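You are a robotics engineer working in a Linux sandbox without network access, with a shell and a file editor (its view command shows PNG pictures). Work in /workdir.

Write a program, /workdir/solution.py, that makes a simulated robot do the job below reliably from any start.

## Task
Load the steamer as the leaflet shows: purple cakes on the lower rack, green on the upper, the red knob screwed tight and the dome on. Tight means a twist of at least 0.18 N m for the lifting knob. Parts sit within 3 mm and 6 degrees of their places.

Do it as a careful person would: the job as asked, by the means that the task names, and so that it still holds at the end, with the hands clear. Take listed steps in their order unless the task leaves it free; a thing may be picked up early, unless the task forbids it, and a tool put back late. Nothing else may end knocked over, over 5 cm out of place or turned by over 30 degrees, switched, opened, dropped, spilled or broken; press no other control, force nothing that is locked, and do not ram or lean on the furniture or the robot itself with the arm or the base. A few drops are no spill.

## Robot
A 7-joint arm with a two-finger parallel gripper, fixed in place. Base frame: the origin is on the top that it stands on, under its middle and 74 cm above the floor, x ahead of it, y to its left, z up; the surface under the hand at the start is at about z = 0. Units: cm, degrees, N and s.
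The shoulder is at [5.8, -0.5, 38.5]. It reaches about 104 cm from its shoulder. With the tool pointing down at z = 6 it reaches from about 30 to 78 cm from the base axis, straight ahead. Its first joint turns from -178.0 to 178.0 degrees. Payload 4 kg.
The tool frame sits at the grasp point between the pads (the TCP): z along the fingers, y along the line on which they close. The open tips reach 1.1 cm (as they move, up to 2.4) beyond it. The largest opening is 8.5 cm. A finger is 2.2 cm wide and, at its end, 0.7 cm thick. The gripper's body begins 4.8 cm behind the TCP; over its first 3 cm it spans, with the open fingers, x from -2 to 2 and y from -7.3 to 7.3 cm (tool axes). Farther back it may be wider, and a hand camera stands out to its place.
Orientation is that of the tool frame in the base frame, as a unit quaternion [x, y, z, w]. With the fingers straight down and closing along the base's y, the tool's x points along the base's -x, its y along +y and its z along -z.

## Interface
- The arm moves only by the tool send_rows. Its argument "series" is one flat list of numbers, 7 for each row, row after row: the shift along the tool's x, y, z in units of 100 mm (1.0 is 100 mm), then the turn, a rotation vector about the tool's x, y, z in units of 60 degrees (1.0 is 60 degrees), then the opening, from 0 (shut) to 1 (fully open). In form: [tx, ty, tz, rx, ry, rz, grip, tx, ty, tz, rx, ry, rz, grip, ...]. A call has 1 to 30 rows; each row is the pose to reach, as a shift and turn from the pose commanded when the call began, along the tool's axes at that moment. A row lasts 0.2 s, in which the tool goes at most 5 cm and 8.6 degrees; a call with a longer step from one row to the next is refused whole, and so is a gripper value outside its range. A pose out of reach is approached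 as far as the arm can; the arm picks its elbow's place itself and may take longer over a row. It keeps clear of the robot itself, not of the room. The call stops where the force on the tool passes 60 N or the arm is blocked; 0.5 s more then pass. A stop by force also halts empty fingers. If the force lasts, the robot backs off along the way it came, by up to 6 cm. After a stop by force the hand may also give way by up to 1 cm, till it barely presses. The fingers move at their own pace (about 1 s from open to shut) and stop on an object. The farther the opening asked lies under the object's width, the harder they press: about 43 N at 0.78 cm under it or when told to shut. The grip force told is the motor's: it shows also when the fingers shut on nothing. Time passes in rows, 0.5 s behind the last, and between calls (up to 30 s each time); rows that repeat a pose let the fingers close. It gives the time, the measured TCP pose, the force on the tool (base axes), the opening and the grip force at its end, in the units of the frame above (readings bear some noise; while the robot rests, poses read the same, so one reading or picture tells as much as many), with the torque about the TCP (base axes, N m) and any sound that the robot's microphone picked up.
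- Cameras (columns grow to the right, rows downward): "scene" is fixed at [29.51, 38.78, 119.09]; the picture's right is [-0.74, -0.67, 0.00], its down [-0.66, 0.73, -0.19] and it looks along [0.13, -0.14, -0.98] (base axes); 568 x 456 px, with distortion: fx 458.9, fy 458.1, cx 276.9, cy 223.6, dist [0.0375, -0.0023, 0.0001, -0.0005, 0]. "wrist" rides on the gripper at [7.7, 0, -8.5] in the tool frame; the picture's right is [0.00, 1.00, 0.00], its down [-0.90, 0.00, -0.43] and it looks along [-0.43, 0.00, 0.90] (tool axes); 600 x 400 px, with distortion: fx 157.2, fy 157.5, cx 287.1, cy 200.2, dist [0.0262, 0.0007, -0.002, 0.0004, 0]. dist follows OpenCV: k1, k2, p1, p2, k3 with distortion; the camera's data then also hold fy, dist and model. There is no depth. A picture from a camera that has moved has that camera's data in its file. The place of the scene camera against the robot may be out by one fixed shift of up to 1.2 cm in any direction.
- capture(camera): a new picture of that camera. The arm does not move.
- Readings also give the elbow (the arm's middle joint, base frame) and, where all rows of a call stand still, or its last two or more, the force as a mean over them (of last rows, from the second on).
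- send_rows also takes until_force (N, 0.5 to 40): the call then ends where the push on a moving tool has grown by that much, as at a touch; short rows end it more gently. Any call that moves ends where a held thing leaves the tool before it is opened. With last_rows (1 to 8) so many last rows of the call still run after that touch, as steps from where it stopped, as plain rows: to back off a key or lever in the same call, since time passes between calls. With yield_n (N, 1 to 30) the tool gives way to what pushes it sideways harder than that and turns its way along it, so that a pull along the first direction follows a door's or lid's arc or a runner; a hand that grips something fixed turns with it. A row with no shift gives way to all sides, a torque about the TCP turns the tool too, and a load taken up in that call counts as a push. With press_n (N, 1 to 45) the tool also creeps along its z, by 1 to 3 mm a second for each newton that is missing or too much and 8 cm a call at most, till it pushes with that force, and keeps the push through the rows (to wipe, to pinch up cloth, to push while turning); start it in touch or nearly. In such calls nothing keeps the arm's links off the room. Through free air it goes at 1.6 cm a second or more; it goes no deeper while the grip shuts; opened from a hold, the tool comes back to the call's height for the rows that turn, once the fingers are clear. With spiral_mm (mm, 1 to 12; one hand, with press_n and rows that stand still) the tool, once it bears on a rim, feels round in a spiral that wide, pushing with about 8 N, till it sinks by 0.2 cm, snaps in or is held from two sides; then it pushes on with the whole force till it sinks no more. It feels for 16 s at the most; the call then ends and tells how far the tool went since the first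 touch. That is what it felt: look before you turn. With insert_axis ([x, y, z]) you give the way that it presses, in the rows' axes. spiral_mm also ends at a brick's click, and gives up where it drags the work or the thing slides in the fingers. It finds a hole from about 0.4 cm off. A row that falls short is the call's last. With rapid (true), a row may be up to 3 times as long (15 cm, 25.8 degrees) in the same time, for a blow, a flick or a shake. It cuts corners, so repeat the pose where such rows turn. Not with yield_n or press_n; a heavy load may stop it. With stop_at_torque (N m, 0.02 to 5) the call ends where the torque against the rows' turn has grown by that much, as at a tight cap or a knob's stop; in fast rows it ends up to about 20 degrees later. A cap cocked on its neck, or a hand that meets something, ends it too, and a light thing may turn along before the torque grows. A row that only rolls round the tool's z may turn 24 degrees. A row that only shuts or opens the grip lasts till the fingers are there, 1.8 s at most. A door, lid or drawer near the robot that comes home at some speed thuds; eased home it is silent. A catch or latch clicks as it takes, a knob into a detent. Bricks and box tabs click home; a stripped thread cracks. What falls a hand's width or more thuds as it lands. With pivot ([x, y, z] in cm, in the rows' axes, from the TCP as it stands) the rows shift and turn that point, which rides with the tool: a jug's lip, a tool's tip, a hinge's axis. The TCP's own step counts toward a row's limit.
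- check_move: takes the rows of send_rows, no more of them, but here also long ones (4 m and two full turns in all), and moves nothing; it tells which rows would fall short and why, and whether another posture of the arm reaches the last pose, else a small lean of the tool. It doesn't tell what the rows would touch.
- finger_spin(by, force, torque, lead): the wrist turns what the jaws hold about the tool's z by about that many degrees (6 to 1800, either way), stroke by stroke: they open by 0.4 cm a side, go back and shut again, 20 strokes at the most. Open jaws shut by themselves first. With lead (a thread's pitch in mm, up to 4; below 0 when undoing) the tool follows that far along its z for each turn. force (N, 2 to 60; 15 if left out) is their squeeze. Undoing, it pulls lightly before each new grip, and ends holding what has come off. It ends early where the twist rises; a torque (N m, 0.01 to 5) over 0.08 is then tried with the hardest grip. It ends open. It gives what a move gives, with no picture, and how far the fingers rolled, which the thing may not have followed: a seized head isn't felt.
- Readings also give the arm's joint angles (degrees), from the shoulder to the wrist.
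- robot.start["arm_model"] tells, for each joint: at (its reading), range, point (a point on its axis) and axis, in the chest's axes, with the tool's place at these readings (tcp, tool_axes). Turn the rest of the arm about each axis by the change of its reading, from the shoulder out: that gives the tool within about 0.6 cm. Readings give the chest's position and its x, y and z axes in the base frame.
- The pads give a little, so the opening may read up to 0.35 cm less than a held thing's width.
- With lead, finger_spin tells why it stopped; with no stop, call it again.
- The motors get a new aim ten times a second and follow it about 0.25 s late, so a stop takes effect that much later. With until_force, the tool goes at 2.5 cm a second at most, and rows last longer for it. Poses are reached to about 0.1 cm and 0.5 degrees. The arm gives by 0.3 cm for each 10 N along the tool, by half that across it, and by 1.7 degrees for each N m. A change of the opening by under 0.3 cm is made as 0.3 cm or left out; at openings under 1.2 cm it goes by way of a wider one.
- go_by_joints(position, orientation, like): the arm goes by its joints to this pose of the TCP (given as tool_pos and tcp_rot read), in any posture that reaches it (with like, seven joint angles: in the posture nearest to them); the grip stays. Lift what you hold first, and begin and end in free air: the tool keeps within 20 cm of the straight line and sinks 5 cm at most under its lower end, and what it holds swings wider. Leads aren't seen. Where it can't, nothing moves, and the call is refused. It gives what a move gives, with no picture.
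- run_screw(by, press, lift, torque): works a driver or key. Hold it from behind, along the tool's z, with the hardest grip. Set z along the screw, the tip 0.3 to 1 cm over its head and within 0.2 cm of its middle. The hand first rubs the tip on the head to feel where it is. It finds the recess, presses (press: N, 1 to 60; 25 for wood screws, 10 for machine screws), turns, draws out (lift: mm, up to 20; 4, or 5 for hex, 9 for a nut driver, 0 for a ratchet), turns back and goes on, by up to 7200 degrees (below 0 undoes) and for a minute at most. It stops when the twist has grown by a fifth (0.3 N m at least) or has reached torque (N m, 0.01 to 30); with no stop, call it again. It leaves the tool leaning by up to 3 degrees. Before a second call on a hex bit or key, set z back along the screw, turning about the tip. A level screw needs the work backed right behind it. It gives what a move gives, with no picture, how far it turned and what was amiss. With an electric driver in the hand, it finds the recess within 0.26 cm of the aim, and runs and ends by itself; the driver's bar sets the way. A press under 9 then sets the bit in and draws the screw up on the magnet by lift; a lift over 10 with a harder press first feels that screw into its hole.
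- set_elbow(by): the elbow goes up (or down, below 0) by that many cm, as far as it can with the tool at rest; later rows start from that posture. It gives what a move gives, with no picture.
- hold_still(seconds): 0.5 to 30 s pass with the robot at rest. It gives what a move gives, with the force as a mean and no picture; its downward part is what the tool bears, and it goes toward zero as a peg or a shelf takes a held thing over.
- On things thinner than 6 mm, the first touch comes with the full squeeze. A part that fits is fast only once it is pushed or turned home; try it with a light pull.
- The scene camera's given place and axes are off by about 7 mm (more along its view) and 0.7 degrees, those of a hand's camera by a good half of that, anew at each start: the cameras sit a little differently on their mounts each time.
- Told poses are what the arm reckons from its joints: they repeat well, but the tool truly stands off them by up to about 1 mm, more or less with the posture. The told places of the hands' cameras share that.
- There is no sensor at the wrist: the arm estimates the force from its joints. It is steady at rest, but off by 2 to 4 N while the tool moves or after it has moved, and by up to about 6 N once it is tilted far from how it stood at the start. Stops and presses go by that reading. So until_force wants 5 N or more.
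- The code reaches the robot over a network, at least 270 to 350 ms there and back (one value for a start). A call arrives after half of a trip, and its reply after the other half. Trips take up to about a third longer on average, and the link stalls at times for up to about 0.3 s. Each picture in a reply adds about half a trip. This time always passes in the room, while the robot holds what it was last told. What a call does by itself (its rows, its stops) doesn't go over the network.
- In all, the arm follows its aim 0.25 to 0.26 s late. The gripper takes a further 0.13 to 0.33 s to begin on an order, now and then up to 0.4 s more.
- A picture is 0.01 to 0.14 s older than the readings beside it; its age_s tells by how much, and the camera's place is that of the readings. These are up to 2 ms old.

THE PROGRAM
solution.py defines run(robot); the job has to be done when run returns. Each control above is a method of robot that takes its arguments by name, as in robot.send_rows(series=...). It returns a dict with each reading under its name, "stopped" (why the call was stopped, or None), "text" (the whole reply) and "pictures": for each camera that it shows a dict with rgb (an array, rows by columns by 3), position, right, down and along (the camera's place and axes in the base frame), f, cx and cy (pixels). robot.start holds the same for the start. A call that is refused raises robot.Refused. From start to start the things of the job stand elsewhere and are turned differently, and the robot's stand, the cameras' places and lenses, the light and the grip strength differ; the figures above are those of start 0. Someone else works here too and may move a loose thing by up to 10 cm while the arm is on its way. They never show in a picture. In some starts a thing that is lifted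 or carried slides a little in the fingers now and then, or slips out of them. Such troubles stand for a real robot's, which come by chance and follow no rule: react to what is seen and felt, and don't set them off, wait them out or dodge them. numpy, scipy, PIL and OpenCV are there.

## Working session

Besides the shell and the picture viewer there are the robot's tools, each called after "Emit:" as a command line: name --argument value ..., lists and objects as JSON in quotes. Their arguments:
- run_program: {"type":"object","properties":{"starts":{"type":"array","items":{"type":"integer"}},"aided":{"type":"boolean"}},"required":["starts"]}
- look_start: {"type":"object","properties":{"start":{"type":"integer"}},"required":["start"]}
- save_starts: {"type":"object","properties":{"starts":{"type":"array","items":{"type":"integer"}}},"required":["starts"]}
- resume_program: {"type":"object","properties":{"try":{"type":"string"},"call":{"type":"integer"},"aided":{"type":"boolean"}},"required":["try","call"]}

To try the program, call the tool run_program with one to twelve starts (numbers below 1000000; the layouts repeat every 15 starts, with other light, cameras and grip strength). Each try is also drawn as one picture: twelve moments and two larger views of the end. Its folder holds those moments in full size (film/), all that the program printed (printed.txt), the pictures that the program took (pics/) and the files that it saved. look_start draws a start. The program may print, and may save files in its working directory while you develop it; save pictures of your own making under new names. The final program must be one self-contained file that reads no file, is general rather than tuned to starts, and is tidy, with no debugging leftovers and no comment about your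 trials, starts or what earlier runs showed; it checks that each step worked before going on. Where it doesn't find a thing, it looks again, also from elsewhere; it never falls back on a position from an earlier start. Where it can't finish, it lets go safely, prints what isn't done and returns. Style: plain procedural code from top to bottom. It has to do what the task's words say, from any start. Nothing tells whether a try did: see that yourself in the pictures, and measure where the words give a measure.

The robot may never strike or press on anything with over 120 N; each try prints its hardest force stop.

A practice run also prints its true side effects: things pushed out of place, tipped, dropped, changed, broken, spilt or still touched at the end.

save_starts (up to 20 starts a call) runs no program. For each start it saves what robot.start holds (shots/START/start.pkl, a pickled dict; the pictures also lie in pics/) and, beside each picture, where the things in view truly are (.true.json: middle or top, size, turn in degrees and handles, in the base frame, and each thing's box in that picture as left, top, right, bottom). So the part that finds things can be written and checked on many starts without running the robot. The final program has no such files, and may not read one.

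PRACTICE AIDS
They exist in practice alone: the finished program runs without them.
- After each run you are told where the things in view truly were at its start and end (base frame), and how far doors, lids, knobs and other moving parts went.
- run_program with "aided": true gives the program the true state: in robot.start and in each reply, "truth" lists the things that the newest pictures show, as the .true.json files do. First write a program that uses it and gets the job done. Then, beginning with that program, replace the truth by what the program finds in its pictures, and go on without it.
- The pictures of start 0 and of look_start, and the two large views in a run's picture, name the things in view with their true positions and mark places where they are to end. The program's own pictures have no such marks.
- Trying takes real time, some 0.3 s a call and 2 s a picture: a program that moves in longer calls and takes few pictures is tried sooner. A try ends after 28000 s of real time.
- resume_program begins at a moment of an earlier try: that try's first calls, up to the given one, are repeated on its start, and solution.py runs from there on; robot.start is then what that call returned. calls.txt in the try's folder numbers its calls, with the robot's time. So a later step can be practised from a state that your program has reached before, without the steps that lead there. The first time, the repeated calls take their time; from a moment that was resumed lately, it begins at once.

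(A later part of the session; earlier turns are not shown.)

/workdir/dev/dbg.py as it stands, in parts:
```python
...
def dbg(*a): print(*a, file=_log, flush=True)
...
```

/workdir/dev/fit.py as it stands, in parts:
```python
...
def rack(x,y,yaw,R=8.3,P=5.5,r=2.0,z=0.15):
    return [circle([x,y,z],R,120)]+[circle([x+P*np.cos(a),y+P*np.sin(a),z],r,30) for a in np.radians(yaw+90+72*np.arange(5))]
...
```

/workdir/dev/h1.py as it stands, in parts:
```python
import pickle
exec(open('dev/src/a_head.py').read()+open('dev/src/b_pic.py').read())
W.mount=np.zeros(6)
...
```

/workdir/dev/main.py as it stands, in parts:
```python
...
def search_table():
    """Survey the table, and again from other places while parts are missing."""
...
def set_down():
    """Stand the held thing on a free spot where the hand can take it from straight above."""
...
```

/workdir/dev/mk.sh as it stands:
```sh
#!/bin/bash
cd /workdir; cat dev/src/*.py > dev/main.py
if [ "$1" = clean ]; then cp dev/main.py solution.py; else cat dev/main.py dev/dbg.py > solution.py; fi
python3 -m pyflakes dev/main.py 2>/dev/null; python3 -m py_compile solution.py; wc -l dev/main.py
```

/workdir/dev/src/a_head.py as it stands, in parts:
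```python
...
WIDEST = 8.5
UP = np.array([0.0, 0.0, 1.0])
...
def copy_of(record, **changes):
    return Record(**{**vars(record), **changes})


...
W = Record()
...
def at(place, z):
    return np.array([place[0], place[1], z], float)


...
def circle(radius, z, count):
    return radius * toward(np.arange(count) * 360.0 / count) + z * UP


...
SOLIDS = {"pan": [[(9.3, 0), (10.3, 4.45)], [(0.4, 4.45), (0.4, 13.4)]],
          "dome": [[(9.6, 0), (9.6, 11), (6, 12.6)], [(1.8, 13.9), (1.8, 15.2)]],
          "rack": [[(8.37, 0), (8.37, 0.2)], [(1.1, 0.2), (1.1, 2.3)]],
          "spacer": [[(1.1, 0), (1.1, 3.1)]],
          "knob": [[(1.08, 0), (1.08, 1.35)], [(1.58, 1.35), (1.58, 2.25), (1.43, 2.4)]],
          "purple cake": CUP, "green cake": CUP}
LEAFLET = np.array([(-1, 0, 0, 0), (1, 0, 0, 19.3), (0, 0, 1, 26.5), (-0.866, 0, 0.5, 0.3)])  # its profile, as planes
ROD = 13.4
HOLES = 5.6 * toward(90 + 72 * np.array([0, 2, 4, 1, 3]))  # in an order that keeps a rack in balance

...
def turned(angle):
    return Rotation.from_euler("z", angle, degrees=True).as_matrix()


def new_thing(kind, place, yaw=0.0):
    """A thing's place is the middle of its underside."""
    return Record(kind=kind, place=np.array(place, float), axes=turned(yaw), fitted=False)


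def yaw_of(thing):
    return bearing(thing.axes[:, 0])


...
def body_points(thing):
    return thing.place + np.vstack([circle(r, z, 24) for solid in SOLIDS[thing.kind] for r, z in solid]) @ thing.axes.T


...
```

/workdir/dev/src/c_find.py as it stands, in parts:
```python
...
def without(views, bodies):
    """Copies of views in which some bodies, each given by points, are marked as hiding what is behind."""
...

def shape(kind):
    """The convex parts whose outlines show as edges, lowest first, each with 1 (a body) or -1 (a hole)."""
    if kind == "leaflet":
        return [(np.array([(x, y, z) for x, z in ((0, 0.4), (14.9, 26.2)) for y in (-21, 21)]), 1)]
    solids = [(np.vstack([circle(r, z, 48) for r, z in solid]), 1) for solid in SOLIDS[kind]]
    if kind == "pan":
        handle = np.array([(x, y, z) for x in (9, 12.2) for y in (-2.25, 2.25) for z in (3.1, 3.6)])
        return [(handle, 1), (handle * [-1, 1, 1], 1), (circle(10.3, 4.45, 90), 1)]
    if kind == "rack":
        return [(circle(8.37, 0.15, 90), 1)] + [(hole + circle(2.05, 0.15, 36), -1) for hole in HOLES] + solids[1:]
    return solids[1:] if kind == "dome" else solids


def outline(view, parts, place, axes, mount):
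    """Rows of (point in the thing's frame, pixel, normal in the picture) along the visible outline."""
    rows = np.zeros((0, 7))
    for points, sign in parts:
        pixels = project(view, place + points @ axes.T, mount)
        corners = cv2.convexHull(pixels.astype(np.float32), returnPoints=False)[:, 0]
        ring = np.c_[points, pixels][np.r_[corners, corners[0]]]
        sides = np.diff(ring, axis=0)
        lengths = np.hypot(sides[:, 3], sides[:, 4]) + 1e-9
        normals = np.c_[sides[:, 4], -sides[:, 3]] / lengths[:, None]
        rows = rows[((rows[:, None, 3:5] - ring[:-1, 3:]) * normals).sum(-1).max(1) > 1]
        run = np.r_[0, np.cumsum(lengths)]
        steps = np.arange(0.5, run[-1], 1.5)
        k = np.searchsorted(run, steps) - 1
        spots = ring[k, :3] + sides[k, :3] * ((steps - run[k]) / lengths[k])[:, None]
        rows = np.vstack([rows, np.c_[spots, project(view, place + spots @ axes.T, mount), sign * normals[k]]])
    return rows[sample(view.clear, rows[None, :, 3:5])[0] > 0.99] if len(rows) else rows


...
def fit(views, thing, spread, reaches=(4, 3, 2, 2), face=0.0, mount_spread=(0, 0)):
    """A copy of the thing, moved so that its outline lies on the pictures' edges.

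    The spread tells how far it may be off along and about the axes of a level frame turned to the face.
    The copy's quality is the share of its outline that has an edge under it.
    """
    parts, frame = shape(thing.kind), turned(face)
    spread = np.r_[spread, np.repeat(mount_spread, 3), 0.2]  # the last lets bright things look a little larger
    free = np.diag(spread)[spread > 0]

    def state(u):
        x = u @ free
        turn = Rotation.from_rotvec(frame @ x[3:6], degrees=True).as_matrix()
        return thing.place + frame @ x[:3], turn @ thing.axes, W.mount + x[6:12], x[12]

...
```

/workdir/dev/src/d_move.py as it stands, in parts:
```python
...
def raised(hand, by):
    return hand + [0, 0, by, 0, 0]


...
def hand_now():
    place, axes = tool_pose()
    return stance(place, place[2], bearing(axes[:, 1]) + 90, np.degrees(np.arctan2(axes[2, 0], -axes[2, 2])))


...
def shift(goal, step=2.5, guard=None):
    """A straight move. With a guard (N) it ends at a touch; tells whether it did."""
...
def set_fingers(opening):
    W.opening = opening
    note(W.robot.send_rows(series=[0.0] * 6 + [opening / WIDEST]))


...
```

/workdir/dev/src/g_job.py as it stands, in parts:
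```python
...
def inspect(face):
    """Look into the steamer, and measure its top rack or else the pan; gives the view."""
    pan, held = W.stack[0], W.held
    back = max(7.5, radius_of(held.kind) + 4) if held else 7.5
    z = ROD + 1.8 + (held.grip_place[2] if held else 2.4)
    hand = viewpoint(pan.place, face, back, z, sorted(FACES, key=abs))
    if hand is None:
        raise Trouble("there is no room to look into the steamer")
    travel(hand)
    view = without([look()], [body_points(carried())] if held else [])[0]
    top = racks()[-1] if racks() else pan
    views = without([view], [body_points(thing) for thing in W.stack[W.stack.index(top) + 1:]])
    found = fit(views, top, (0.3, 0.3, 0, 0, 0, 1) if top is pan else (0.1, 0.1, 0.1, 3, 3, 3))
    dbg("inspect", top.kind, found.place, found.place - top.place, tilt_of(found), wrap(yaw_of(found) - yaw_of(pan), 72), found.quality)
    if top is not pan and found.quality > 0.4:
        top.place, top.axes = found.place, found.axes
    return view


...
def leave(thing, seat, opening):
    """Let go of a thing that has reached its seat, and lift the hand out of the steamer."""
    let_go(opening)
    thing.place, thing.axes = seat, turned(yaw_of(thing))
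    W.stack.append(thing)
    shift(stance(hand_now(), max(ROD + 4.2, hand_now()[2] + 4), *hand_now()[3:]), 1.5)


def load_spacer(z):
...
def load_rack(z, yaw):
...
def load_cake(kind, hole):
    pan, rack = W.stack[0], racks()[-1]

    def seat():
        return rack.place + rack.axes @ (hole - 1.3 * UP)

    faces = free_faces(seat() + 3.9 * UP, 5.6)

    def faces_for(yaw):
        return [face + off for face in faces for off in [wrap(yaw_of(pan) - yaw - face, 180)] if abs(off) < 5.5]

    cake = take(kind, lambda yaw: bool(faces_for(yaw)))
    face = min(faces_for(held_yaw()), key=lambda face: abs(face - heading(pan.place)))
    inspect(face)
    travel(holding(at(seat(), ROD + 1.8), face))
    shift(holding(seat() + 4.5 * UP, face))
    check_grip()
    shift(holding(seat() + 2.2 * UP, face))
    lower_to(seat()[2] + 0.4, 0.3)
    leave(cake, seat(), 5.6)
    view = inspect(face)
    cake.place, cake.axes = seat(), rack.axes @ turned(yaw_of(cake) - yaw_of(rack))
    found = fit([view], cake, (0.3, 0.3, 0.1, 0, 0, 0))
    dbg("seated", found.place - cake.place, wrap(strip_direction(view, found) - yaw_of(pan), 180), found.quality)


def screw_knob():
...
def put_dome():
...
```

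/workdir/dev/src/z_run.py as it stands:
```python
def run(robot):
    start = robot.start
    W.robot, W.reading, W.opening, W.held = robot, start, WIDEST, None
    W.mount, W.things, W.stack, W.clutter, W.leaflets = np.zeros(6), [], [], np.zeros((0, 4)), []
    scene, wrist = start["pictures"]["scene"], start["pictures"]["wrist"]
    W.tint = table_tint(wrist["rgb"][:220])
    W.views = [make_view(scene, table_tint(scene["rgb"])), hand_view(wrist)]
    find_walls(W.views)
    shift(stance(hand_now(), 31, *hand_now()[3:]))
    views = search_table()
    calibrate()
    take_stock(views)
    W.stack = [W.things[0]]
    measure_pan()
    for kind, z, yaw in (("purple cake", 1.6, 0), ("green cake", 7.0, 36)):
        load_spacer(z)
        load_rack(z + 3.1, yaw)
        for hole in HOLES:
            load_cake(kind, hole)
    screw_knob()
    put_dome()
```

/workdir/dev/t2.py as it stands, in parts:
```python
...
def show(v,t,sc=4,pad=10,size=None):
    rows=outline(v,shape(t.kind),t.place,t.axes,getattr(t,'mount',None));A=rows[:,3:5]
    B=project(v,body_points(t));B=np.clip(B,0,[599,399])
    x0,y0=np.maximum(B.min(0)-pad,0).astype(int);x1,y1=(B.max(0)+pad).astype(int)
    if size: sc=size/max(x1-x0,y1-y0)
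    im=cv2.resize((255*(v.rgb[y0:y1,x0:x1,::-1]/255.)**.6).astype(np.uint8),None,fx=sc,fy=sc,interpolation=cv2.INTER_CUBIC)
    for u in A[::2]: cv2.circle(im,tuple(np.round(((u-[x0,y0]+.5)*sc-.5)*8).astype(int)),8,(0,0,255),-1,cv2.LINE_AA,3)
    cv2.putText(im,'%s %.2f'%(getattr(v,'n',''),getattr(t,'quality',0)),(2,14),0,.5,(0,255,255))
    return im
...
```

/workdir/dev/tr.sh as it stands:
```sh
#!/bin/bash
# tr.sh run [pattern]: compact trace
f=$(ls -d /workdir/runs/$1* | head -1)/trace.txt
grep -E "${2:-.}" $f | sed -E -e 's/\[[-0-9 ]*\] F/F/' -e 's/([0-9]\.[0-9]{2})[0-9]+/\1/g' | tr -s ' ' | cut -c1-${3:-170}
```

View /workdir/runs/015_start0/film.png

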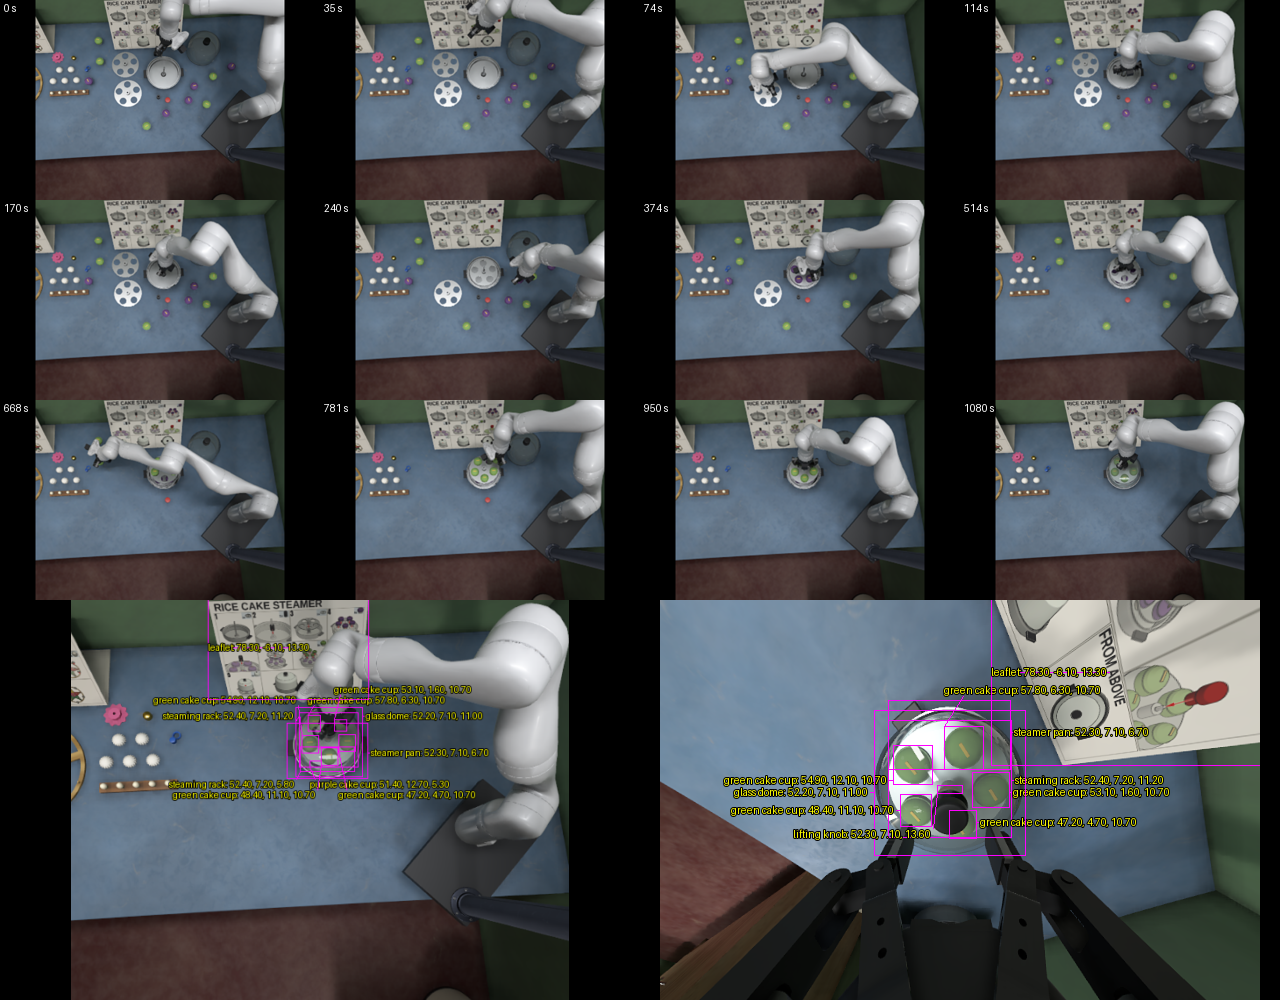

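```bash
cd /workdir; dev/tr.sh 015 '^(grip|seated|inspect rack|pan|cal|cpu)|stopped|spin|spiral|turn_rack|put_dome>(shift|lower)' 140 | grep -v capture | awk 'NR>0' | head -120
```

```text
calibrate 7 [60.4 30.71 0. ] [-0.18 -0.13 -0.04 0.29 -0.07 -0.11] 0.95
pan 4 [52.29 7.27 0. ] 44.99 0.78
grip spacer [-0.03 0. 4.15] [-0.07 -0. 0.22] 0.11 0.0 0.77
83 load_spacer>slide_on_rod>lower_to>shift 15 {'until_force': 6} t161 [52.35 7.29 16.56 8.72 0. ] F [1.3, -0.9, 0.2] 2.09 21.3 ['stopped in 
84 load_spacer>slide_on_rod 2 {'press_n': 6, 'spiral_mm': 2} t170 [52.4 7.22 8.6 8.72 0.51] F [-0.2, -1.1, 0.9] 2.03 19.6 ['the tool went si
seated [-0.03 -0.05 0.22] 0.4
grip rack [-0.04 0. 3.39] [-0.01 0. 0.02] 0.11 -0.12 0.87
grip rack [-0.06 0. 3.41] [-0. -0.02 -0.1 ] 0.11 0.58 0.83
104 load_rack>slide_on_rod>lower_to>shift 15 {'until_force': 6} t206 [52.46 7.21 15.47 15.4 0. ] F [0.5, -0.8, 1.0] 2.32 33.5 ['stopped in r
105 load_rack>slide_on_rod 2 {'press_n': 6, 'spiral_mm': 2} t214 [52.47 7.19 8.55 15.4 0.02] F [0.0, -0.1, 1.4] 2.23 26.7 ['the tool went si
grip rack [-0.06 -0.01 3.3 ] [-0.09 -0. 0.05] 1.98 -8.55 0.82
107 load_rack>turn_rack>shift 2 t216 [52.44 7.24 8.55 22.96 0.14] F [0.6, 0.1, 0.7] 2.23 26.1 
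grip rack [-0.15 -0.01 3.35] [0. 0. 0.02] 1.74 -0.03 0.79
inspect rack [52.33 7.22 4.71] [ 0.04 -0.04 0.01] 1.03 0.31 0.61
inspect rack [52.32 7.22 4.66] [-0.01 -0.01 -0.06] 0.93 0.42 0.75
grip purple cake [-0.03 0. 3.42] [-0.01 -0.08 0.02] 0.08 0.0 0.78
inspect rack [52.32 7.2 4.66] [-0. -0.01 0.01] 1.38 0.36 0.87
seated [-0.03 0.13 0. ] 1.17 0.94
inspect rack [52.33 7.24 4.68] [0.01 0.03 0.02] 1.47 0.37 0.77
grip purple cake [ 0.08 -0. 3.46] [-0.06 -0.02 0.01] 0.25 0.0 0.75
inspect rack [52.33 7.22 4.64] [-0. -0.02 -0.04] 0.76 0.45 0.70
seated [-0.07 -0.01 0.04] 0.03 0.95
inspect rack [52.29 7.22 4.65] [-0.03 0. 0.01] 0.47 0.45 0.74
grip purple cake [-0.07 0. 3.51] [ 0.03 -0.01 -0.02] 0.32 0.0 0.85
inspect rack [52.26 7.24 4.64] [-0.03 0.02 -0.01] 0.65 0.71 0.48
seated [ 0.16 -0.03 0.02] 1.09 0.92
inspect rack [52.32 7.18 4.68] [ 0.05 -0.06 0.04] 0.57 0.35 0.60
grip purple cake [-0.04 0. 3.48] [ 0.05 -0. 0.01] 0.17 0.0 0.80
inspect rack [52.42 7.31 4.61] [ 0.1 0.13 -0.07] 2.87 -1.04 0.48
seated [-0.08 -0.27 -0.03] 0.22 0.91
grip purple cake [-1.14 0. 3.3 ] [ 0.08 -0.03 -0.19] 0.46 0.0 0.88
inspect rack [52.48 7.37 4.61] [0.06 0.05 0. ] 3.33 -1.80 0.67
grip purple cake [0.04 0. 3.47] [ 0.01 -0.03 -0.01] 0.25 0.0 0.89
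inspect rack [52.5 7.36 4.6 ] [ 0.03 -0.01 -0.01] 4.19 -1.62 0.41
seated [-0.01 -0.04 0.03] -1.52 0.93
inspect rack [52.5 7.32 4.59] [-0. -0.03 -0.02] 3.95 -2.11 0.57
grip spacer [-0. -0. 4.17] [-0.13 -0.01 0.18] 0.35 0.0 0.76
252 load_spacer>slide_on_rod>lower_to>shift 15 {'until_force': 6} t468 [52.31 7.23 16.58 9.18 0.02] F [2.4, -1.9, 1.1] 2.03 20.1 ['stopped i
253 load_spacer>slide_on_rod 2 {'press_n': 6, 'spiral_mm': 2} t476 [52.36 7.25 11.19 9.06 -0.68] F [-0.1, -0.8, 1.5] 2.03 20.4 ['the tool we
inspect rack [52.49 7.33 4.62] [-0.01 0. 0.03] 3.66 -2.13 0.43
seated [-0.02 -0.01 -0.19] 0.91
grip rack [0.06 0. 3.38] [-0.01 -0.03 0.07] 0.32 3.20 0.88
inspect rack [52.39 7.29 4.6 ] [-0.1 -0.03 -0.02] 0.96 -2.29 0.82
grip rack [ 0.05 -0.03 3.45] [-0.01 0.01 -0.06] 0.03 0.08 0.90
grip rack [ 0.03 -0.02 3.38] [ 0. -0.01 -0. ] 0.69 0.00 0.89
inspect rack [52.31 7.27 10.11] [0.02 0. 0.01] 0.17 35.88 0.87
inspect rack [52.29 7.29 10.13] [-0.02 0.02 0.02] 0.21 35.91 0.84
grip green cake [ 0.02 -0. 3.45] [ 0.06 -0.01 0. ] 0.19 0.0 0.71
inspect rack [52.28 7.28 10.12] [-0.01 -0.01 -0.01] 0.07 35.96 0.83
seated [ 0.06 -0.05 0.09] 0.63 0.88
grip green cake [-1.08 -0. 3.21] [ 0.13 -0.05 -0.17] 0.23 0.0 0.94
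inspect rack [52.28 7.27 10.1 ] [ 0. -0.01 -0.01] 0.19 35.89 0.84
grip green cake [-0.03 0. 3.46] [-0.02 0. -0.02] 0.35 0.0 0.81
inspect rack [52.28 7.26 10.11] [-0. -0.01 0.01] 0.22 35.93 0.84
seated [-0.03 0.04 0.07] -0.93 0.88
inspect rack [52.29 7.29 10.1 ] [ 0.01 0.03 -0.01] 0.34 -35.98 0.84
grip green cake [-0.05 0. 3.51] [0.05 0. 0. ] 0.45 0.0 0.76
inspect rack [52.31 7.26 10.12] [ 0.02 -0.03 0.01] 0.62 35.67 0.84
seated [0.05 0.09 0.1 ] 0.57 0.74
grip green cake [-0.81 -0. 3.04] [ 0.06 -0.04 -0.12] 0.30 0.0 0.94
inspect rack [52.3 7.25 10.1 ] [-0.01 -0.01 -0.02] 0.75 35.79 0.83
grip green cake [ 0.05 -0. 3.51] [ 0.06 -0.01 0.02] 0.11 0.0 0.78
inspect rack [52.3 7.25 10.09] [-0. 0. -0.01] 0.55 35.87 0.87
seated [0.01 0.04 0.04] -1.41 0.87
grip green cake [-1.74 0. 2.59] [ 0.08 -0.04 -0.08] 0.25 0.0 0.90
inspect rack [52.33 7.26 10.12] [0.03 0. 0.03] 0.87 35.35 0.86
grip green cake [0.01 0. 3.54] [ 0.02 -0.01 0.01] 0.54 0.0 0.75
inspect rack [52.32 7.22 10.14] [-0.01 -0.03 0.02] 1.12 34.89 0.81
seated [0.05 0.02 0.09] -0.28 0.77
inspect rack [52.33 7.27 10.13] [ 0.02 0.05 -0.01] 1.10 35.07 0.86
grip knob [0.1 0. 3.57] [ 0.1 -0.04 -0.31] 0.42 0.0 0.52
447 screw_knob>lower_to>shift 17 {'until_force': 6} t823 [ 52.32 7.2 16.69 -51.34 -0.21] F [1.7, -2.4, 0.2] 3.16 16.0 ['stopped in row 13: t
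448 screw_knob finger_spin {'by': 720, 'force': 15, 'torque': 0.33, 'lead': 1.25} t885 [ 52.3 7.19 16.46 -50.93 -0.32] F [0.3, 0.2, -0.6] 4.
449 screw_knob finger_spin {'by': 720, 'force': 15, 'torque': 0.33, 'lead': 1.25} t950 [ 52.3 7.21 16.22 -50.93 -0.47] F [0.9, -0.6, 0.2] 4.
450 screw_knob finger_spin {'by': 720, 'force': 15, 'torque': 0.33, 'lead': 1.25} t1013 [ 52.32 7.19 16.06 -51.08 -0.52] F [-0.6, -0.4, -0.1
451 screw_knob finger_spin {'by': 720, 'force': 15, 'torque': 0.33, 'lead': 1.25} t1026 [ 52.32 7.2 16.07 -74.79 -0.27] F [-0.7, -0.6, -0.3]
452 screw_knob finger_spin {'by': 720, 'force': 15, 'torque': 0.33, 'lead': 1.25} t1040 [ 52.32 7.18 16.09 -78.39 -0.55] F [1.1, 0.2, -0.2] 
inspect rack [52.32 7.27 10.12] [-0.01 -0. -0.01] 0.90 35.07 0.97
grip dome [-0.03 0. 15.22] [-0.28 -0. 0.47] 0.32 0.0 0.92
470 put_dome>shift 1 t1068 [52.2 7.24 31.23 8.83 0.8 ] F [-1.2, -0.8, -3.2] 3.51 33.5 
471 put_dome>lower_to>shift 11 {'until_force': 6} t1073 [52.2 7.2 20.66 8.72 0.69] F [-0.2, -1.3, -4.5] 3.51 32.8 
472 put_dome>lower_to>shift 12 {'until_force': 6} t1077 [52.19 7.22 18.62 8.83 0.47] F [0.2, -0.8, -0.5] 3.51 33.4 
cpu 22.71
```

```bash
cd /workdir/dev; python3 - <<'E'
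p='src/c_find.py';s=open(p).read()
i=s.index('def shape(');j=s.index('def outline(')
s=s[:i]+'''def solids_of(kind):
    return [np.vstack([circle(r, z, 48) for r, z in solid]) for solid in SOLIDS[kind]]


def shape(thing):
    """The convex parts whose outlines show as edges, lowest first, each with 1 (a body) or -1 (a hole)."""
    if thing.kind == "leaflet":
        return [(np.array([(x, y, z) for x, z in ((0, 0.4), (14.9, 26.2)) for y in (-21, 21)]), 1)]
    if thing.kind == "pan":
        handle = np.array([(x, y, z) for x in (9, 12.2) for y in (-2.25, 2.25) for z in (3.1, 3.6)])
        return [(handle, 1), (handle * [-1, 1, 1], 1), (circle(10.3, 4.45, 90), 1)]
    if thing.kind == "rack":
        cakes = [hole - SUNK * UP + solids_of("green cake")[1] for hole in HOLES[:thing.cakes]]
        return ([(circle(8.37, 0.15, 90), 1)] + [(hole + circle(2.05, 0.15, 36), -1) for hole in HOLES[thing.cakes:]]
                + [(points, 1) for points in solids_of("rack")[1:] + cakes])
    return [(points, 1) for points in solids_of(thing.kind)[thing.kind == "dome":]]


'''+s[j:]
s=s.replace("shape(thing.kind), turned(face)","shape(thing), turned(face)")
open(p,'w').write(s)
p='src/a_head.py';s=open(p).read()
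s=s.replace("fitted=False)","fitted=False, cakes=0)").replace("ROD = 13.4\n","ROD = 13.4  # the height of the rod's top\nSUNK = 1.3  # how far a cake's cup hangs below its rack\n")
open(p,'w').write(s)
p='src/g_job.py';s=open(p).read()
s=s.replace('''    views = without([view], [body_points(thing) for thing in W.stack[W.stack.index(top) + 1:]])
    found = fit(views, top, (0.3, 0.3, 0, 0, 0, 1) if top is pan else (0.1, 0.1, 0.1, 3, 3, 3))
''','''    guess = copy_of(top, place=at(pan.place, top.place[2]), axes=turned(yaw_of(top)))
    found = fit([view], guess, (0.3, 0.3, 0, 0, 0, 1) if top is pan else (0.05, 0.05, 0, 1, 1, 3))
''').replace("hole - 1.3 * UP","hole - SUNK * UP").replace("    leave(cake, seat(), 5.6)\n","    leave(cake, seat(), 5.6)\n    rack.cakes += 1\n")
s+='''def persist(step, *details):
    """Do a step; after trouble, clear the hand, look over the table and begin the step anew."""
    for tries_left in (3, 2, 1, 0):
        try:
            return step(*details)
        except Trouble as trouble:
            print(f"Trouble: {trouble}.")
            dbg("TROUBLE", trouble)
            if not tries_left:
                raise
        shift(raised(hand_now(), max(4, 18 - hand_now()[2])), 1.0, guard=15)
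        if W.held:
            set_down()
        set_fingers(WIDEST)
        search_table()


'''
open(p,'w').write(s)
p='src/z_run.py';s=open(p).read()
s=s.replace("load_spacer(z)","persist(load_spacer, z)").replace("load_rack(z + 3.1, yaw)","persist(load_rack, z + 3.1, yaw)").replace("load_cake(kind, hole)","persist(load_cake, kind, hole)").replace("screw_knob()","persist(screw_knob)").replace("put_dome()","persist(put_dome)")
open(p,'w').write(s)
s=open('t2.py').read().replace("shape(t.kind)","shape(t)");open('t2.py','w').write(s)
E
./mk.sh
```

```text
1188 dev/main.py
```

Emit:
run_program --starts '[1,2,3,4]' --aided true

```text
start 1: the program ran to its end; ended at 1054 s after 486 calls; force stops 0; side effects: none; picture: runs/016_start1/film.png
truly, at the start (base frame, cm): spacer tube middle [57.2, -11.4, 1.6], turned -143.0 degrees; steaming rack middle [67.2, -25.3, 1.2], turned 178.0 degrees; purple cake cup middle [30.9, -21.1, 1.9], turned 166.0 degrees; purple cake cup middle [12.7, -23.3, 1.9], turned -98.0 degrees; purple cake cup middle [83.2, -32.7, 1.9], turned -95.0 degrees; purple cake cup middle [49.5, -20.0, 1.9], turned 2.0 degrees; purple cake cup middle [39.8, -9.3, 1.9], turned 44.0 degrees; spacer tube middle [18.3, -21.5, 1.6], turned -174.0 degrees; steaming rack middle [66.0, -44.1, 1.2], turned 179.0 degrees; green cake cup middle [75.8, -7.8, 1.9], turned -163.0 degrees; green cake cup middle [82.6, -52.4, 1.9], turned -115.0 degrees; green cake cup middle [23.7, -18.1, 1.9], turned -179.0 degrees; green cake cup middle [0.4, -32.7, 1.9], turned 0.0 degrees; green cake cup middle [81.6, -44.4, 1.9], turned -91.0 degrees; glass dome middle [14.9, -52.0, 7.6], turned 148.0 degrees; lifting knob middle [46.6,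 -14.2, 1.2], turned -84.0 degrees
truly, at the end (base frame, cm): steaming rack middle [42.1, -37.0, 11.2], turned 144.0 degrees; purple cake cup middle [45.3, -32.5, 5.3], turned -2.0 degrees; steaming rack middle [42.1, -37.0, 5.8], turned 180.0 degrees; green cake cup middle [45.2, -41.5, 10.7], turned 179.0 degrees; green cake cup middle [36.6, -35.3, 10.7], turned 171.0 degrees; green cake cup middle [42.0, -31.4, 10.7], turned -179.0 degrees; green cake cup middle [47.3, -35.3, 10.7], turned 2.0 degrees; green cake cup middle [38.6, -41.6, 10.7], turned 179.0 degrees; glass dome middle [41.9, -36.8, 11.0], turned -177.0 degrees; lifting knob middle [42.0, -37.0, 13.6], turned 164.0 degrees; steamer pan middle [42.0, -37.0, 6.7], turned 180.0 degrees; leaflet middle [51.0, -64.7, 13.3], turned 180.0 degrees

start 2: the program ran to its end; ended at 1161 s after 516 calls; force stops 0; side effects: none; picture: runs/016_start2/film.png
truly, at the start (base frame, cm): spacer tube middle [39.7, 27.4, 1.6], turned -72.0 degrees; steaming rack middle [57.0, 28.7, 1.2], turned -135.0 degrees; purple cake cup middle [23.3, 18.4, 1.9], turned -132.0 degrees; purple cake cup middle [33.8, 18.2, 1.9], turned 56.0 degrees; purple cake cup middle [48.8, 42.0, 1.9], turned 115.0 degrees; purple cake cup middle [22.7, 2.6, 1.9], turned 161.0 degrees; purple cake cup middle [25.7, -15.2, 1.9], turned -127.0 degrees; spacer tube middle [45.3, 20.3, 1.6], turned -17.0 degrees; steaming rack middle [69.7, 14.8, 1.2], turned -131.0 degrees; green cake cup middle [66.9, 39.2, 1.9], turned -137.0 degrees; green cake cup middle [74.7, 31.5, 1.9], turned 177.0 degrees; green cake cup middle [15.5, -4.9, 1.9], turned -40.0 degrees; green cake cup middle [19.2, -29.8, 1.9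], turned 126.0 degrees; green cake cup middle [63.4, 50.5, 1.9], turned 104.0 degrees; glass dome middle [38.6, -22.6, 7.6], turned -132.0 degrees; lifting knob middle [30.7, -5.8, 1.2], turned -67.0 degrees
truly, at the end (base frame, cm): steaming rack middle [48.9, 3.6, 11.2], turned -171.0 degrees; purple cake cup middle [47.9, 9.0, 5.3], turned 44.0 degrees; purple cake cup middle [43.3, 4.4, 5.3], turned -135.0 degrees; steaming rack middle [48.9, 3.6, 5.8], turned -135.0 degrees; green cake cup middle [54.4, 2.8, 10.7], turned -134.0 degrees; green cake cup middle [43.9, 1.2, 10.7], turned -135.0 degrees; green cake cup middle [51.3, 8.6, 10.7], turned 44.0 degrees; green cake cup middle [44.9, 7.6, 10.7], turned -136.0 degrees; green cake cup middle [49.7, -1.8, 10.7], turned 45.0 degrees; glass dome middle [48.7, 3.6, 11.0], turned -93.0 degrees; lifting knob middle [48.8, 3.6, 13.6], turned -137.0 degrees; steamer pan middle [48.8, 3.6, 6.7], turned -135.0 degrees; leaflet middle [74.7, -9.6, 13.3], turned -135.0 degrees

start 3: the program ran to its end; ended at 1122 s after 491 calls; force stops 0; side effects: none; picture: runs/016_start3/film.png
truly, at the start (base frame, cm): spacer tube middle [24.1, 22.2, 1.6], turned -90.0 degrees; steaming rack middle [64.0, 42.9, 1.2], turned -135.0 degrees; purple cake cup middle [42.1, 29.3, 1.9], turned -172.0 degrees; purple cake cup middle [32.1, 5.2, 1.9], turned -116.0 degrees; purple cake cup middle [73.7, 58.4, 1.9], turned -161.0 degrees; purple cake cup middle [33.1, 18.2, 1.9], turned 169.0 degrees; purple cake cup middle [38.6, 36.3, 1.9], turned 139.0 degrees; spacer tube middle [51.7, 38.6, 1.6], turned -55.0 degrees; steaming rack middle [77.6, 29.3, 1.2], turned -138.0 degrees; green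 cake cup middle [55.3, 53.6, 1.9], turned -118.0 degrees; green cake cup middle [90.0, 40.7, 1.9], turned -143.0 degrees; green cake cup middle [25.2, -12.5, 1.9], turned 130.0 degrees; green cake cup middle [29.9, -3.9, 1.9], turned -2.0 degrees; green cake cup middle [82.1, 46.6, 1.9], turned -120.0 degrees; glass dome middle [44.8, -12.7, 7.6], turned 134.0 degrees; lifting knob middle [39.9, 8.2, 1.2], turned 160.0 degrees
truly, at the end (base frame, cm): steaming rack middle [55.9, 17.8, 11.2], turned -147.0 degrees; purple cake cup middle [59.3, 21.9, 5.3], turned -113.0 degrees; purple cake cup middle [52.8, 22.3, 5.3], turned -112.0 degrees; steaming rack middle [55.9, 17.7, 5.8], turned 177.0 degrees; green cake cup middle [52.4, 13.5, 10.7], turned -113.0 degrees; green cake cup middle [50.6, 19.8, 10.7], turned -110.0 degrees; green cake cup middle [58.9, 13.1, 10.7], turned -111.0 degrees; green cake cup middle [56.2, 23.4, 10.7], turned 68.0 degrees; green cake cup middle [61.3, 19.2, 10.7], turned -112.0 degrees; glass dome middle [55.8, 17.7, 11.0], turned 168.0 degrees; lifting knob middle [55.9, 17.7, 13.6], turned 79.0 degrees; steamer pan middle [55.9, 17.7, 6.7], turned -135.0 degrees; leaflet middle [83.1, 5.3, 13.3], turned -136.0 degrees

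start 4: the program ran to its end; ended at 1224 s after 526 calls; force stops 0; side effects: none; picture: runs/016_start4/film.png
truly, at the start (base frame, cm): spacer tube middle [33.2, 0.5, 1.6], turned 58.0 degrees; steaming rack middle [50.8, 14.6, 1.2], turned -135.0 degrees; purple cake cup middle [17.3, 5.2, 1.9], turned -54.0 degrees; purple cake cup middle [27.0, -24.7, 1.9], turned 53.0 degrees; purple cake cup middle [52.8, 35.8, 1.9], turned 59.0 degrees; purple cake cup middle [22.7, -9.8, 1.9], turned 34.0 degrees; purple cake cup middle [30.3, 5.7, 1.9], turned 35.0 degrees; spacer tube middle [63.7, 24.6, 1.6], turned -163.0 degrees; steaming rack middle [63.2, 0.6, 1.2], turned -137.0 degrees; green cake cup middle [73.6, 24.0, 1.9], turned -118.0 degrees; green cake cup middle [79.0, 7.6, 1.9], turned -171.0 degrees; green cake cup middle [16.6, -31.1, 1.9], turned -45.0 degrees; green cake cup middle [1.6, -27.1, 1.9], turned -107.0 degrees; green cake cup middle [68.7, 14.0, 1.9], turned 36.0 degrees; glass dome middle [33.5, -42.2, 7.6], turned 127.0 degrees; lifting knob middle [24.2, 16.0, 1.2], turned 153.0 degrees
truly, at the end (base frame, cm): steaming rack middle [41.8, -10.6, 11.2], turned -172.0 degrees; purple cake cup middle [41.0, -5.0, 5.3], turned 44.0 degrees; steaming rack middle [41.8, -10.6, 5.8], turned -136.0 degrees; green cake cup middle [42.5, -16.1, 10.7], turned -135.0 degrees; green cake cup middle [47.3, -11.6, 10.7], turned -138.0 degrees; green cake cup middle [44.3, -5.6, 10.7], turned 46.0 degrees; green cake cup middle [37.8, -6.6, 10.7], turned 45.0 degrees; green cake cup middle [36.8, -13.0, 10.7], turned 44.0 degrees; glass dome middle [41.6, -10.6, 11.5], turned 168.0 degrees; lifting knob middle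 [41.7, -10.6, 13.6], turned -23.0 degrees; steamer pan middle [41.7, -10.6, 6.7], turned -135.0 degrees; leaflet middle [67.6, -23.8, 13.3], turned -135.0 degrees
```

```bash
cd /workdir; for s in 1 2 3 4; do echo == $s; dev/tr.sh 016_start$s '^(pan|cal|cpu|TROU)|spiral|grip (dome|knob|spacer)|TRUTH held (glass|lift|spacer)|put_dome>lower|REFUSED' 135 | sed -e 's/load_//' -e 's/slide_on_rod//' -e "s/'press_n': 6, //"; dev/tr.sh 016_start$s '^seated' | awk '{printf "%s/%s ", $(NF-1), $NF}'; echo; done
```

```text
== 1
calibrate 7 [ 67.01 -25.28 0. ] [ 0.11 -0.08 -0.16 -0.13 -0.06 0.13] 0.96
pan 4 [ 41.94 -36.93 0. ] -0.42 0.81
 TRUTH held spacer tube [-0.25 0.03 2.7 ] tilt 0 yaw 146
grip spacer [-0.46 -0. 4.2 ] [-0.14 -0.02 0.29] 0.21 0.0 0.86
 TRUTH held spacer tube [-0.1 0.05 2.68] tilt 0 yaw -67
 TRUTH held spacer tube [-0.07 -0.01 2.63] tilt 0 yaw -68
grip spacer [-0.07 -0. 4.25] [-0.23 -0.02 0.27] 0.33 0.0 0.72
130 persist>rack> 2 {'spiral_mm': 2} t252 [ 42.03 -37.02 8.56 -23.07 0.18] F [-1.2, -0.1, 0.6] 2.2 18.4 
 TRUTH held spacer tube [0.09 0.02 2.6 ] tilt 0 yaw -130
 TRUTH held spacer tube [ 0.14 -0.02 2.62] tilt 0 yaw -130
grip spacer [ 0.04 -0. 4.17] [-0.02 0.02 0.23] 0.34 0.0 0.69
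 TRUTH held lifting knob [-0.03 -0.09 2.4 ] tilt 0 yaw -65
 TRUTH held lifting knob [-0.05 -0.04 2.49] tilt 0 yaw -65
grip knob [0.02 0. 3.65] [-0.16 0.02 0.24] 0.32 0.0 0.77
 TRUTH held glass dome [-0.03 -0.05 7.48] tilt 0 yaw -131
grip dome [ 0.04 -0. 15.1 ] [-0.31 0. 0.48] 0.39 0.0 0.89
483 persist>put_dome>lower_to>shift 11 {'until_force': 6} t1048 [ 41.94 -36.86 20.52 -45.9 -0.07] F [-0.3, -2.7, -2.2] 3.57 24.2 
484 persist>put_dome>lower_to>shift 12 {'until_force': 6} t1051 [ 41.99 -36.86 18.51 -45.9 0. ] F [-0.1, -2.0, 1.4] 3.57 24.7 
cpu 20.75
]/0.34 6.77/0.9 0.58/0.92 -1.23/0.92 -2.60/0.95 0.63/0.91 -0.39]/0.91 0.20/0.77 0.31/0.74 2.71/0.88 -8.65/0.80 0.13/0.59 
== 2
calibrate 7 [56.92 28.71 0. ] [-0.27 0.27 -0.2 -0.21 0.55 -0.13] 0.96
pan 4 [48.82 3.59 0. ] 44.74 0.81
 TRUTH held spacer tube [-0.19 -0.04 2.72] tilt 0 yaw -45
 TRUTH held spacer tube [-0.17 -0.04 2.62] tilt 0 yaw -44
grip spacer [-0.05 -0. 4.23] [-0.18 -0.03 0.32] 0.18 0.0 0.80
 TRUTH held spacer tube [-0.19 -0. 2.71] tilt 0 yaw -112
 TRUTH held spacer tube [-0.2 -0.01 2.68] tilt 0 yaw -111
grip spacer [-0.06 0. 4.22] [-0.17 -0.03 0.24] 0.20 0.0 0.69
295 persist>rack> 2 {'spiral_mm': 2} t555 [48.86 3.65 13.45 -7.45 -0.31] F [-1.2, -2.3, 5.5] 2.2 21.7 ['
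 TRUTH held lifting knob [-0.04 -0.04 2.48] tilt 0 yaw -54
 TRUTH held lifting knob [ 0.02 -0.01 2.53] tilt 0 yaw -54
grip knob [-0.04 -0. 3.68] [-0.06 -0.02 0.14] 0.30 0.0 0.76
 TRUTH held glass dome [-0.19 -0.01 7.65] tilt 0 yaw -98
grip dome [-0.04 -0. 15.2 ] [-0.29 -0.04 0.49] 0.21 0.0 0.90
513 persist>put_dome>lower_to>shift 11 {'until_force': 6} t1153 [48.73 3.65 20.68 5.16 0.11] F [0.9, -1.1, -2.2] 3.55 28.5 
514 persist>put_dome>lower_to>shift 12 {'until_force': 6} t1156 [48.81 3.64 18.61 5.16 0.11] F [1.9, 1.0, 1.7] 3.51 28.1 
cpu 24.14
0.31]/0.0 -1.21/0.87 0.82/0.93 0.53/0.90 -0.43/0.91 1.15/0.95 ]/0.91 -0.07/0.89 0.17/0.74 1.23/0.67 -1.38/0.74 1.14/0.73 
== 3
calibrate 7 [64. 42.74 0. ] [ 0.46 0.05 0.75 -0.03 -0.24 0.17] 0.95
pan 4 [55.83 17.66 0. ] 68.69 0.79
 TRUTH held spacer tube [ 0.07 -0.08 2.63] tilt 0 yaw -95
 TRUTH held spacer tube [ 0.04 -0.06 2.59] tilt 0 yaw -96
grip spacer [ 0.08 -0. 4.14] [-0.15 0.03 0.27] 0.67 0.0 0.77
 TRUTH held spacer tube [-0.05 0.01 2.66] tilt 1 yaw -140
 TRUTH held spacer tube [-0.05 -0.08 2.64] tilt 0 yaw -140
grip spacer [-0.02 0. 4.17] [ 0.72 -0.02 -0.56] 0.05 0.0 0.71
253 persist>spacer> 2 {'spiral_mm': 2} t482 [55.9 17.71 11.18 19.58 0. ] F [-0.3, -2.5, 1.1] 2.18 17.4 [
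 TRUTH held lifting knob [-0.13 0.02 2.39] tilt 0 yaw 147
 TRUTH held lifting knob [-0.1 -0.06 2.4 ] tilt 0 yaw 146
grip knob [0.01 0. 3.6 ] [-0.03 -0.01 0.05] 0.38 0.0 0.82
 TRUTH held glass dome [-0.2 -0.07 7.82] tilt 0 yaw 149
grip dome [-0.12 0. 15.24] [-0.29 0.01 0.62] 0.21 0.0 0.91
488 persist>put_dome>lower_to>shift 11 {'until_force': 6} t1116 [55.8 17.71 20.68 19.45 0.49] F [-0.9, -1.8, -4.0] 3.51 19.9 
489 persist>put_dome>lower_to>shift 12 {'until_force': 6} t1119 [55.86 17.71 18.87 19.45 0.49] F [0.7, -0.9, -3.7] 3.51 19.3 ['stopped 
cpu 20.84
0.27]/0.41 -2.27/0.86 0.66/0.90 -0.73/0.96 0.07/0.92 -0.47/0.93 -0.19]/0.91 -2.37/0.96 -1.30/0.78 -0.21/0.76 1.01/0.79 1.35/0.85 
== 4
calibrate 7 [43.99 12.4 0. ] [ 0.3 0.1 -0.65 -0.31 -0.11 -0.19] 0.66
calibrate 7 [63.12 0.61 0. ] [ 0.27 0.09 -0.63 -0.34 -0.1 -0.07] 0.96
pan 4 [ 41.75 -10.57 0. ] 45.17 0.83
 TRUTH held spacer tube [-0.19 -0.03 2.71] tilt 0 yaw 77
 TRUTH held spacer tube [-0.1 0.03 2.73] tilt 0 yaw 78
grip spacer [0.02 0. 4.27] [-0.18 -0. 0.21] 0.11 0.0 0.78
111 persist>spacer> 2 {'spiral_mm': 2} t231 [ 41.81 -10.66 8.66 -16.55 -0.7 ] F [1.8, 3.9, 1.0] 2.12 24.
 TRUTH held spacer tube [0.02 0.02 2.61] tilt 0 yaw 174
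 TRUTH held spacer tube [-0.06 0.04 2.55] tilt 0 yaw 174
grip spacer [ 0.09 -0. 4.12] [-0.18 -0.02 0.21] 0.03 0.0 0.81
 TRUTH held lifting knob [-0.14 0.05 2.44] tilt 0 yaw -147
grip knob [-0.36 0. 3.62] [-0.09 0. 0.22] 0.10 0.0 0.90
 TRUTH held lifting knob [-0.04 -0.02 2.39] tilt 0 yaw 82
 TRUTH held lifting knob [-0.06 0.03 2.44] tilt 0 yaw 82
grip knob [0. 0. 3.64] [ 0.14 -0.02 -0.33] 0.24 0.0 0.57
 TRUTH held glass dome [-0.74 0.09 7.59] tilt 0 yaw -176
grip dome [-0.07 0. 15.19] [ 0.59 0.08 -0.68] 0.64 0.0 0.48
523 persist>put_dome>lower_to>shift 11 {'until_force': 6} t1218 [ 41.85 -10.66 20.64 -16.68 -0.19] F [-1.1, 2.1, -1.0] 3.56 42.8 
524 persist>put_dome>lower_to>shift 12 {'until_force': 6} t1221 [ 41.93 -10.68 19.57 -16.68 -0.05] F [-1.3, 0.9, -1.4] 3.56 42.7 ['stop
cpu 26.45
0.17]/0.5 -0.19/0.91 -1.68/0.91 -1.73/0.94 -0.37/0.94 -4.22/0.91 -0.24]/0.91 1.68/0.88 -0.34/0.87 -1.93/0.66 -0.60/0.87 0.70/0.86 
```

```bash
cd /workdir; for s in 1 2 3 4; do echo == $s; dev/tr.sh 016_start$s 'TRUTH held (pur|gre|ste)' | sed -e 's/TRUTH held //' -e 's/ cake cup//' -e 's/steaming //' -e 's/ tilt//' -e 's/ yaw//' | uniq | awk '{printf "%s;", $0}' | sed -e 's/purple/p/g' -e 's/green/g/g' | cut -c1-1500; echo; done
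```

```text
== 1
 rack [-0.06 -0.01 2.24] 0 -145; rack [0.09 0.03 2.27] 0 -157; rack [ 0.04 -0.03 2.35] 0 -157; rack [ 0.09 -0.03 2.21] 1 -157; rack [0.09 0.03 2.26] 0 -157; p [0. 0.04 1.53] 0 30; p [0.01 0.03 1.56] 0 30; p [-0.08 0.05 1.5 ] 0 -154; p [0. 0.05 1.5 ] 0 -154; p [ 0.03 -0.01 1.6 ] 0 60; p [0.02 0.05 1.57] 0 60; p [-0.06 -0.05 1.54] 0 77; p [-0.05 0.03 1.52] 0 -53; p [-0.01 0.05 1.54] 0 -54; p [0.05 0.04 1.43] 0 -72; p [0.16 0.07 1.43] 0 -113; p [ 0.19 -0.01 1.45] 0 -113; rack [ 0.21 -0.08 2.2 ] 0 -158; rack [ 0.19 -0.01 2.18] 0 -158; rack [ 0.13 -0.03 2.15] 0 -159; rack [ 0.18 -0.11 2.23] 0 -158; g [-0.11 0. 1.55] 0 -134; g [-0.08 0.04 1.58] 0 -133; g [ 0.24 -0.03 1.53] 0 -60; g [0.08 0.04 1.57] 0 -100; g [0.13 0.02 1.43] 0 -99; g [-0.02 -0.02 1.03] 0 101; g [-0.09 0.04 1.09] 0 101; g [ 0.04 -0. 1.52] 0 -81; g [0.12 0.01 1.49] 0 -90; g [0.01 0.03 1.5 ] 0 -98; g [-0.04 0.04 1.59] 0 -157; g [-0.04 -0.01 1.61] 0 -157;

== 2
 rack [ 0.08 -0. 2.18] 0 -145; rack [ 0.09 -0.07 2.27] 0 -145; rack [ 0.05 -0.08 2.18] 0 -145; rack [ 0.12 -0.1 2.28] 0 -145; p [-0.03 -0.03 1.59] 1 13; p [-0.02 -0.06 1.59] 0 13; p [-0.06 0. 1.66] 0 152; p [ 0.04 -0.03 1.65] 1 142; p [ 0.06 -0.07 1.59] 0 142; p [ 0.09 -0.06 1.55] 1 -180; p [ 0.03 -0.02 1.42] 0 -179; p [-0.1 -0.02 1.53] 1 -155; p [-0.02 0.06 1.58] 1 -94; p [-0.01 0.03 1.49] 1 -95; p [0.06 0.01 1.57] 0 72; p [-0. 0.04 1.53] 0 72; rack [ 0.07 -0.06 2.23] 0 -164; rack [ 0.02 -0.07 2.24] 0 -164; rack [0.03 0.01 2.25] 0 -163; rack [ 0.05 -0.07 2.25] 0 -158; rack [0.02 0. 2.26] 1 -157; g [-0.08 -0.01 1.53] 0 127; g [-0.02 0. 1.57] 0 -3; g [ 0. -0.01 1.56] 0 -3; g [0.01 0.05 1.53] 0 152; g [ 0.04 -0.04 1.53] 0 142; g [0.13 0.02 1.47] 0 142; g [0. 0.03 1.7 ] 0 -170; g [0.1 0.03 1.63] 0 -170; g [ 0.06 -0. 1.55] 1 -168; g [0.01 0.01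 1.6 ] 0 -168; g [-0.01 0.02 1.49] 0 63; g [-0.07 -0.01 1.57] 0 54; g [-0.06 -0.04 1.6 ] 1 54;

== 3
 rack [ 0.01 -0.15 2.15] 0 -158; rack [ 0.13 -0.1 2.25] 0 -168; rack [ 0.03 -0.13 2.22] 0 -167; rack [ 0.07 -0.05 2.23] 0 -167; rack [ 0.1 -0.06 2.21] 0 -167; p [0.01 0.02 1.56] 0 148; p [0.01 0.09 1.53] 0 149; p [-0.04 -0.05 1.61] 0 116; p [-0.05 0.02 1.63] 0 115; p [ 0.08 -0.07 1.6 ] 0 92; p [ 0.07 -0.09 1.55] 0 91; p [ 0.02 -0.02 1.48] 0 -117; p [-0.03 -0.07 1.48] 0 -117; p [-0.13 -0.09 1.4 ] 0 169; p [0.03 0.12 1.58] 1 158; p [0.02 0.11 1.45] 1 159; rack [ 0.15 -0.13 2.27] 0 -171; rack [ 0.15 -0.07 2.27] 0 -168; rack [ 0.09 -0.03 2.2 ] 0 -168; rack [ 0.17 -0.09 2.17] 0 -168; rack [ 0.14 -0.09 2.25] 0 -168; g [-0.12 -0.07 1.61] 0 107; g [0.04 0.04 1.51] 0 -22; g [0. 0.01 1.53] 0 -22; g [ 0.07 -0.01 1.52] 0 -166; g [ 0.06 -0.04 1.47] 0 -166; g [ 0.03 -0.05 1.37] 1 -144; g [ 0.08 -0.02 1.52] 0 -157; g [ 0.08 -0.02 1.44] 0 -156; g [ 0.46 -0.02 1.37] 0 -161; g [ 0.08 -0.01 1.6 ] 0 -171; g [0.02 0.02 1.55] 0 -171; g [-0.05 -0.07 1.57] 0 -138; g [0.04 0.06 1.47] 0 -178; g [-0.02 0.02 1.59] 0 -178;

== 4
 rack [ 0.12 -0.07 2.22] 1 -137; rack [ 0.1 -0.08 2.21] 0 -137; rack [ 0.14 -0.07 2.08] 0 -138; rack [ 0.15 -0.01 2.17] 0 -137; p [-0.03 0.02 1.72] 0 64; p [-0.01 -0.03 1.48] 1 63; p [-0.05 0.06 1.46] 1 63; p [-0.01 -0.02 1.59] 0 122; p [-0.05 0.03 1.61] 0 -8; p [-0.09 -0.02 1.51] 0 -8; p [-0.03 0.01 1.65] 0 82; p [-0.09 0.04 1.65] 0 82; p [-0.16 0.05 1.53] 0 178; p [0.01 0. 1.53] 0 -71; p [ 0.01 -0.05 1.52] 0 -71; p [0.01 0.05 1.54] 0 17; p [ 0.03 -0.03 1.59] 0 17; rack [ 0.01 -0.04 2.28] 0 -157; rack [-0.08 -0.03 2.28] 1 -157; rack [-0.03 -0.01 2.23] 0 -157; rack [-0.07 0.02 2.36] 0 -157; g [-0.07 -0. 1.53] 0 27; g [ 0.04 -0.01 1.49] 0 27; g [ 0.05 -0.01 1.52] 0 24; g [ 0.04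 -0. 1.46] 1 24; g [-0.06 0.06 1.52] 0 -177; g [-0.05 0.05 1.52] 0 172; g [-0.02 -0.02 1.52] 0 172; g [0.02 0.06 1.63] 0 -9; g [0.05 0.04 1.6 ] 0 -9; g [-0.03 0.02 1.54] 0 -117; g [0.01 0.03 1.51] 0 -118;
```

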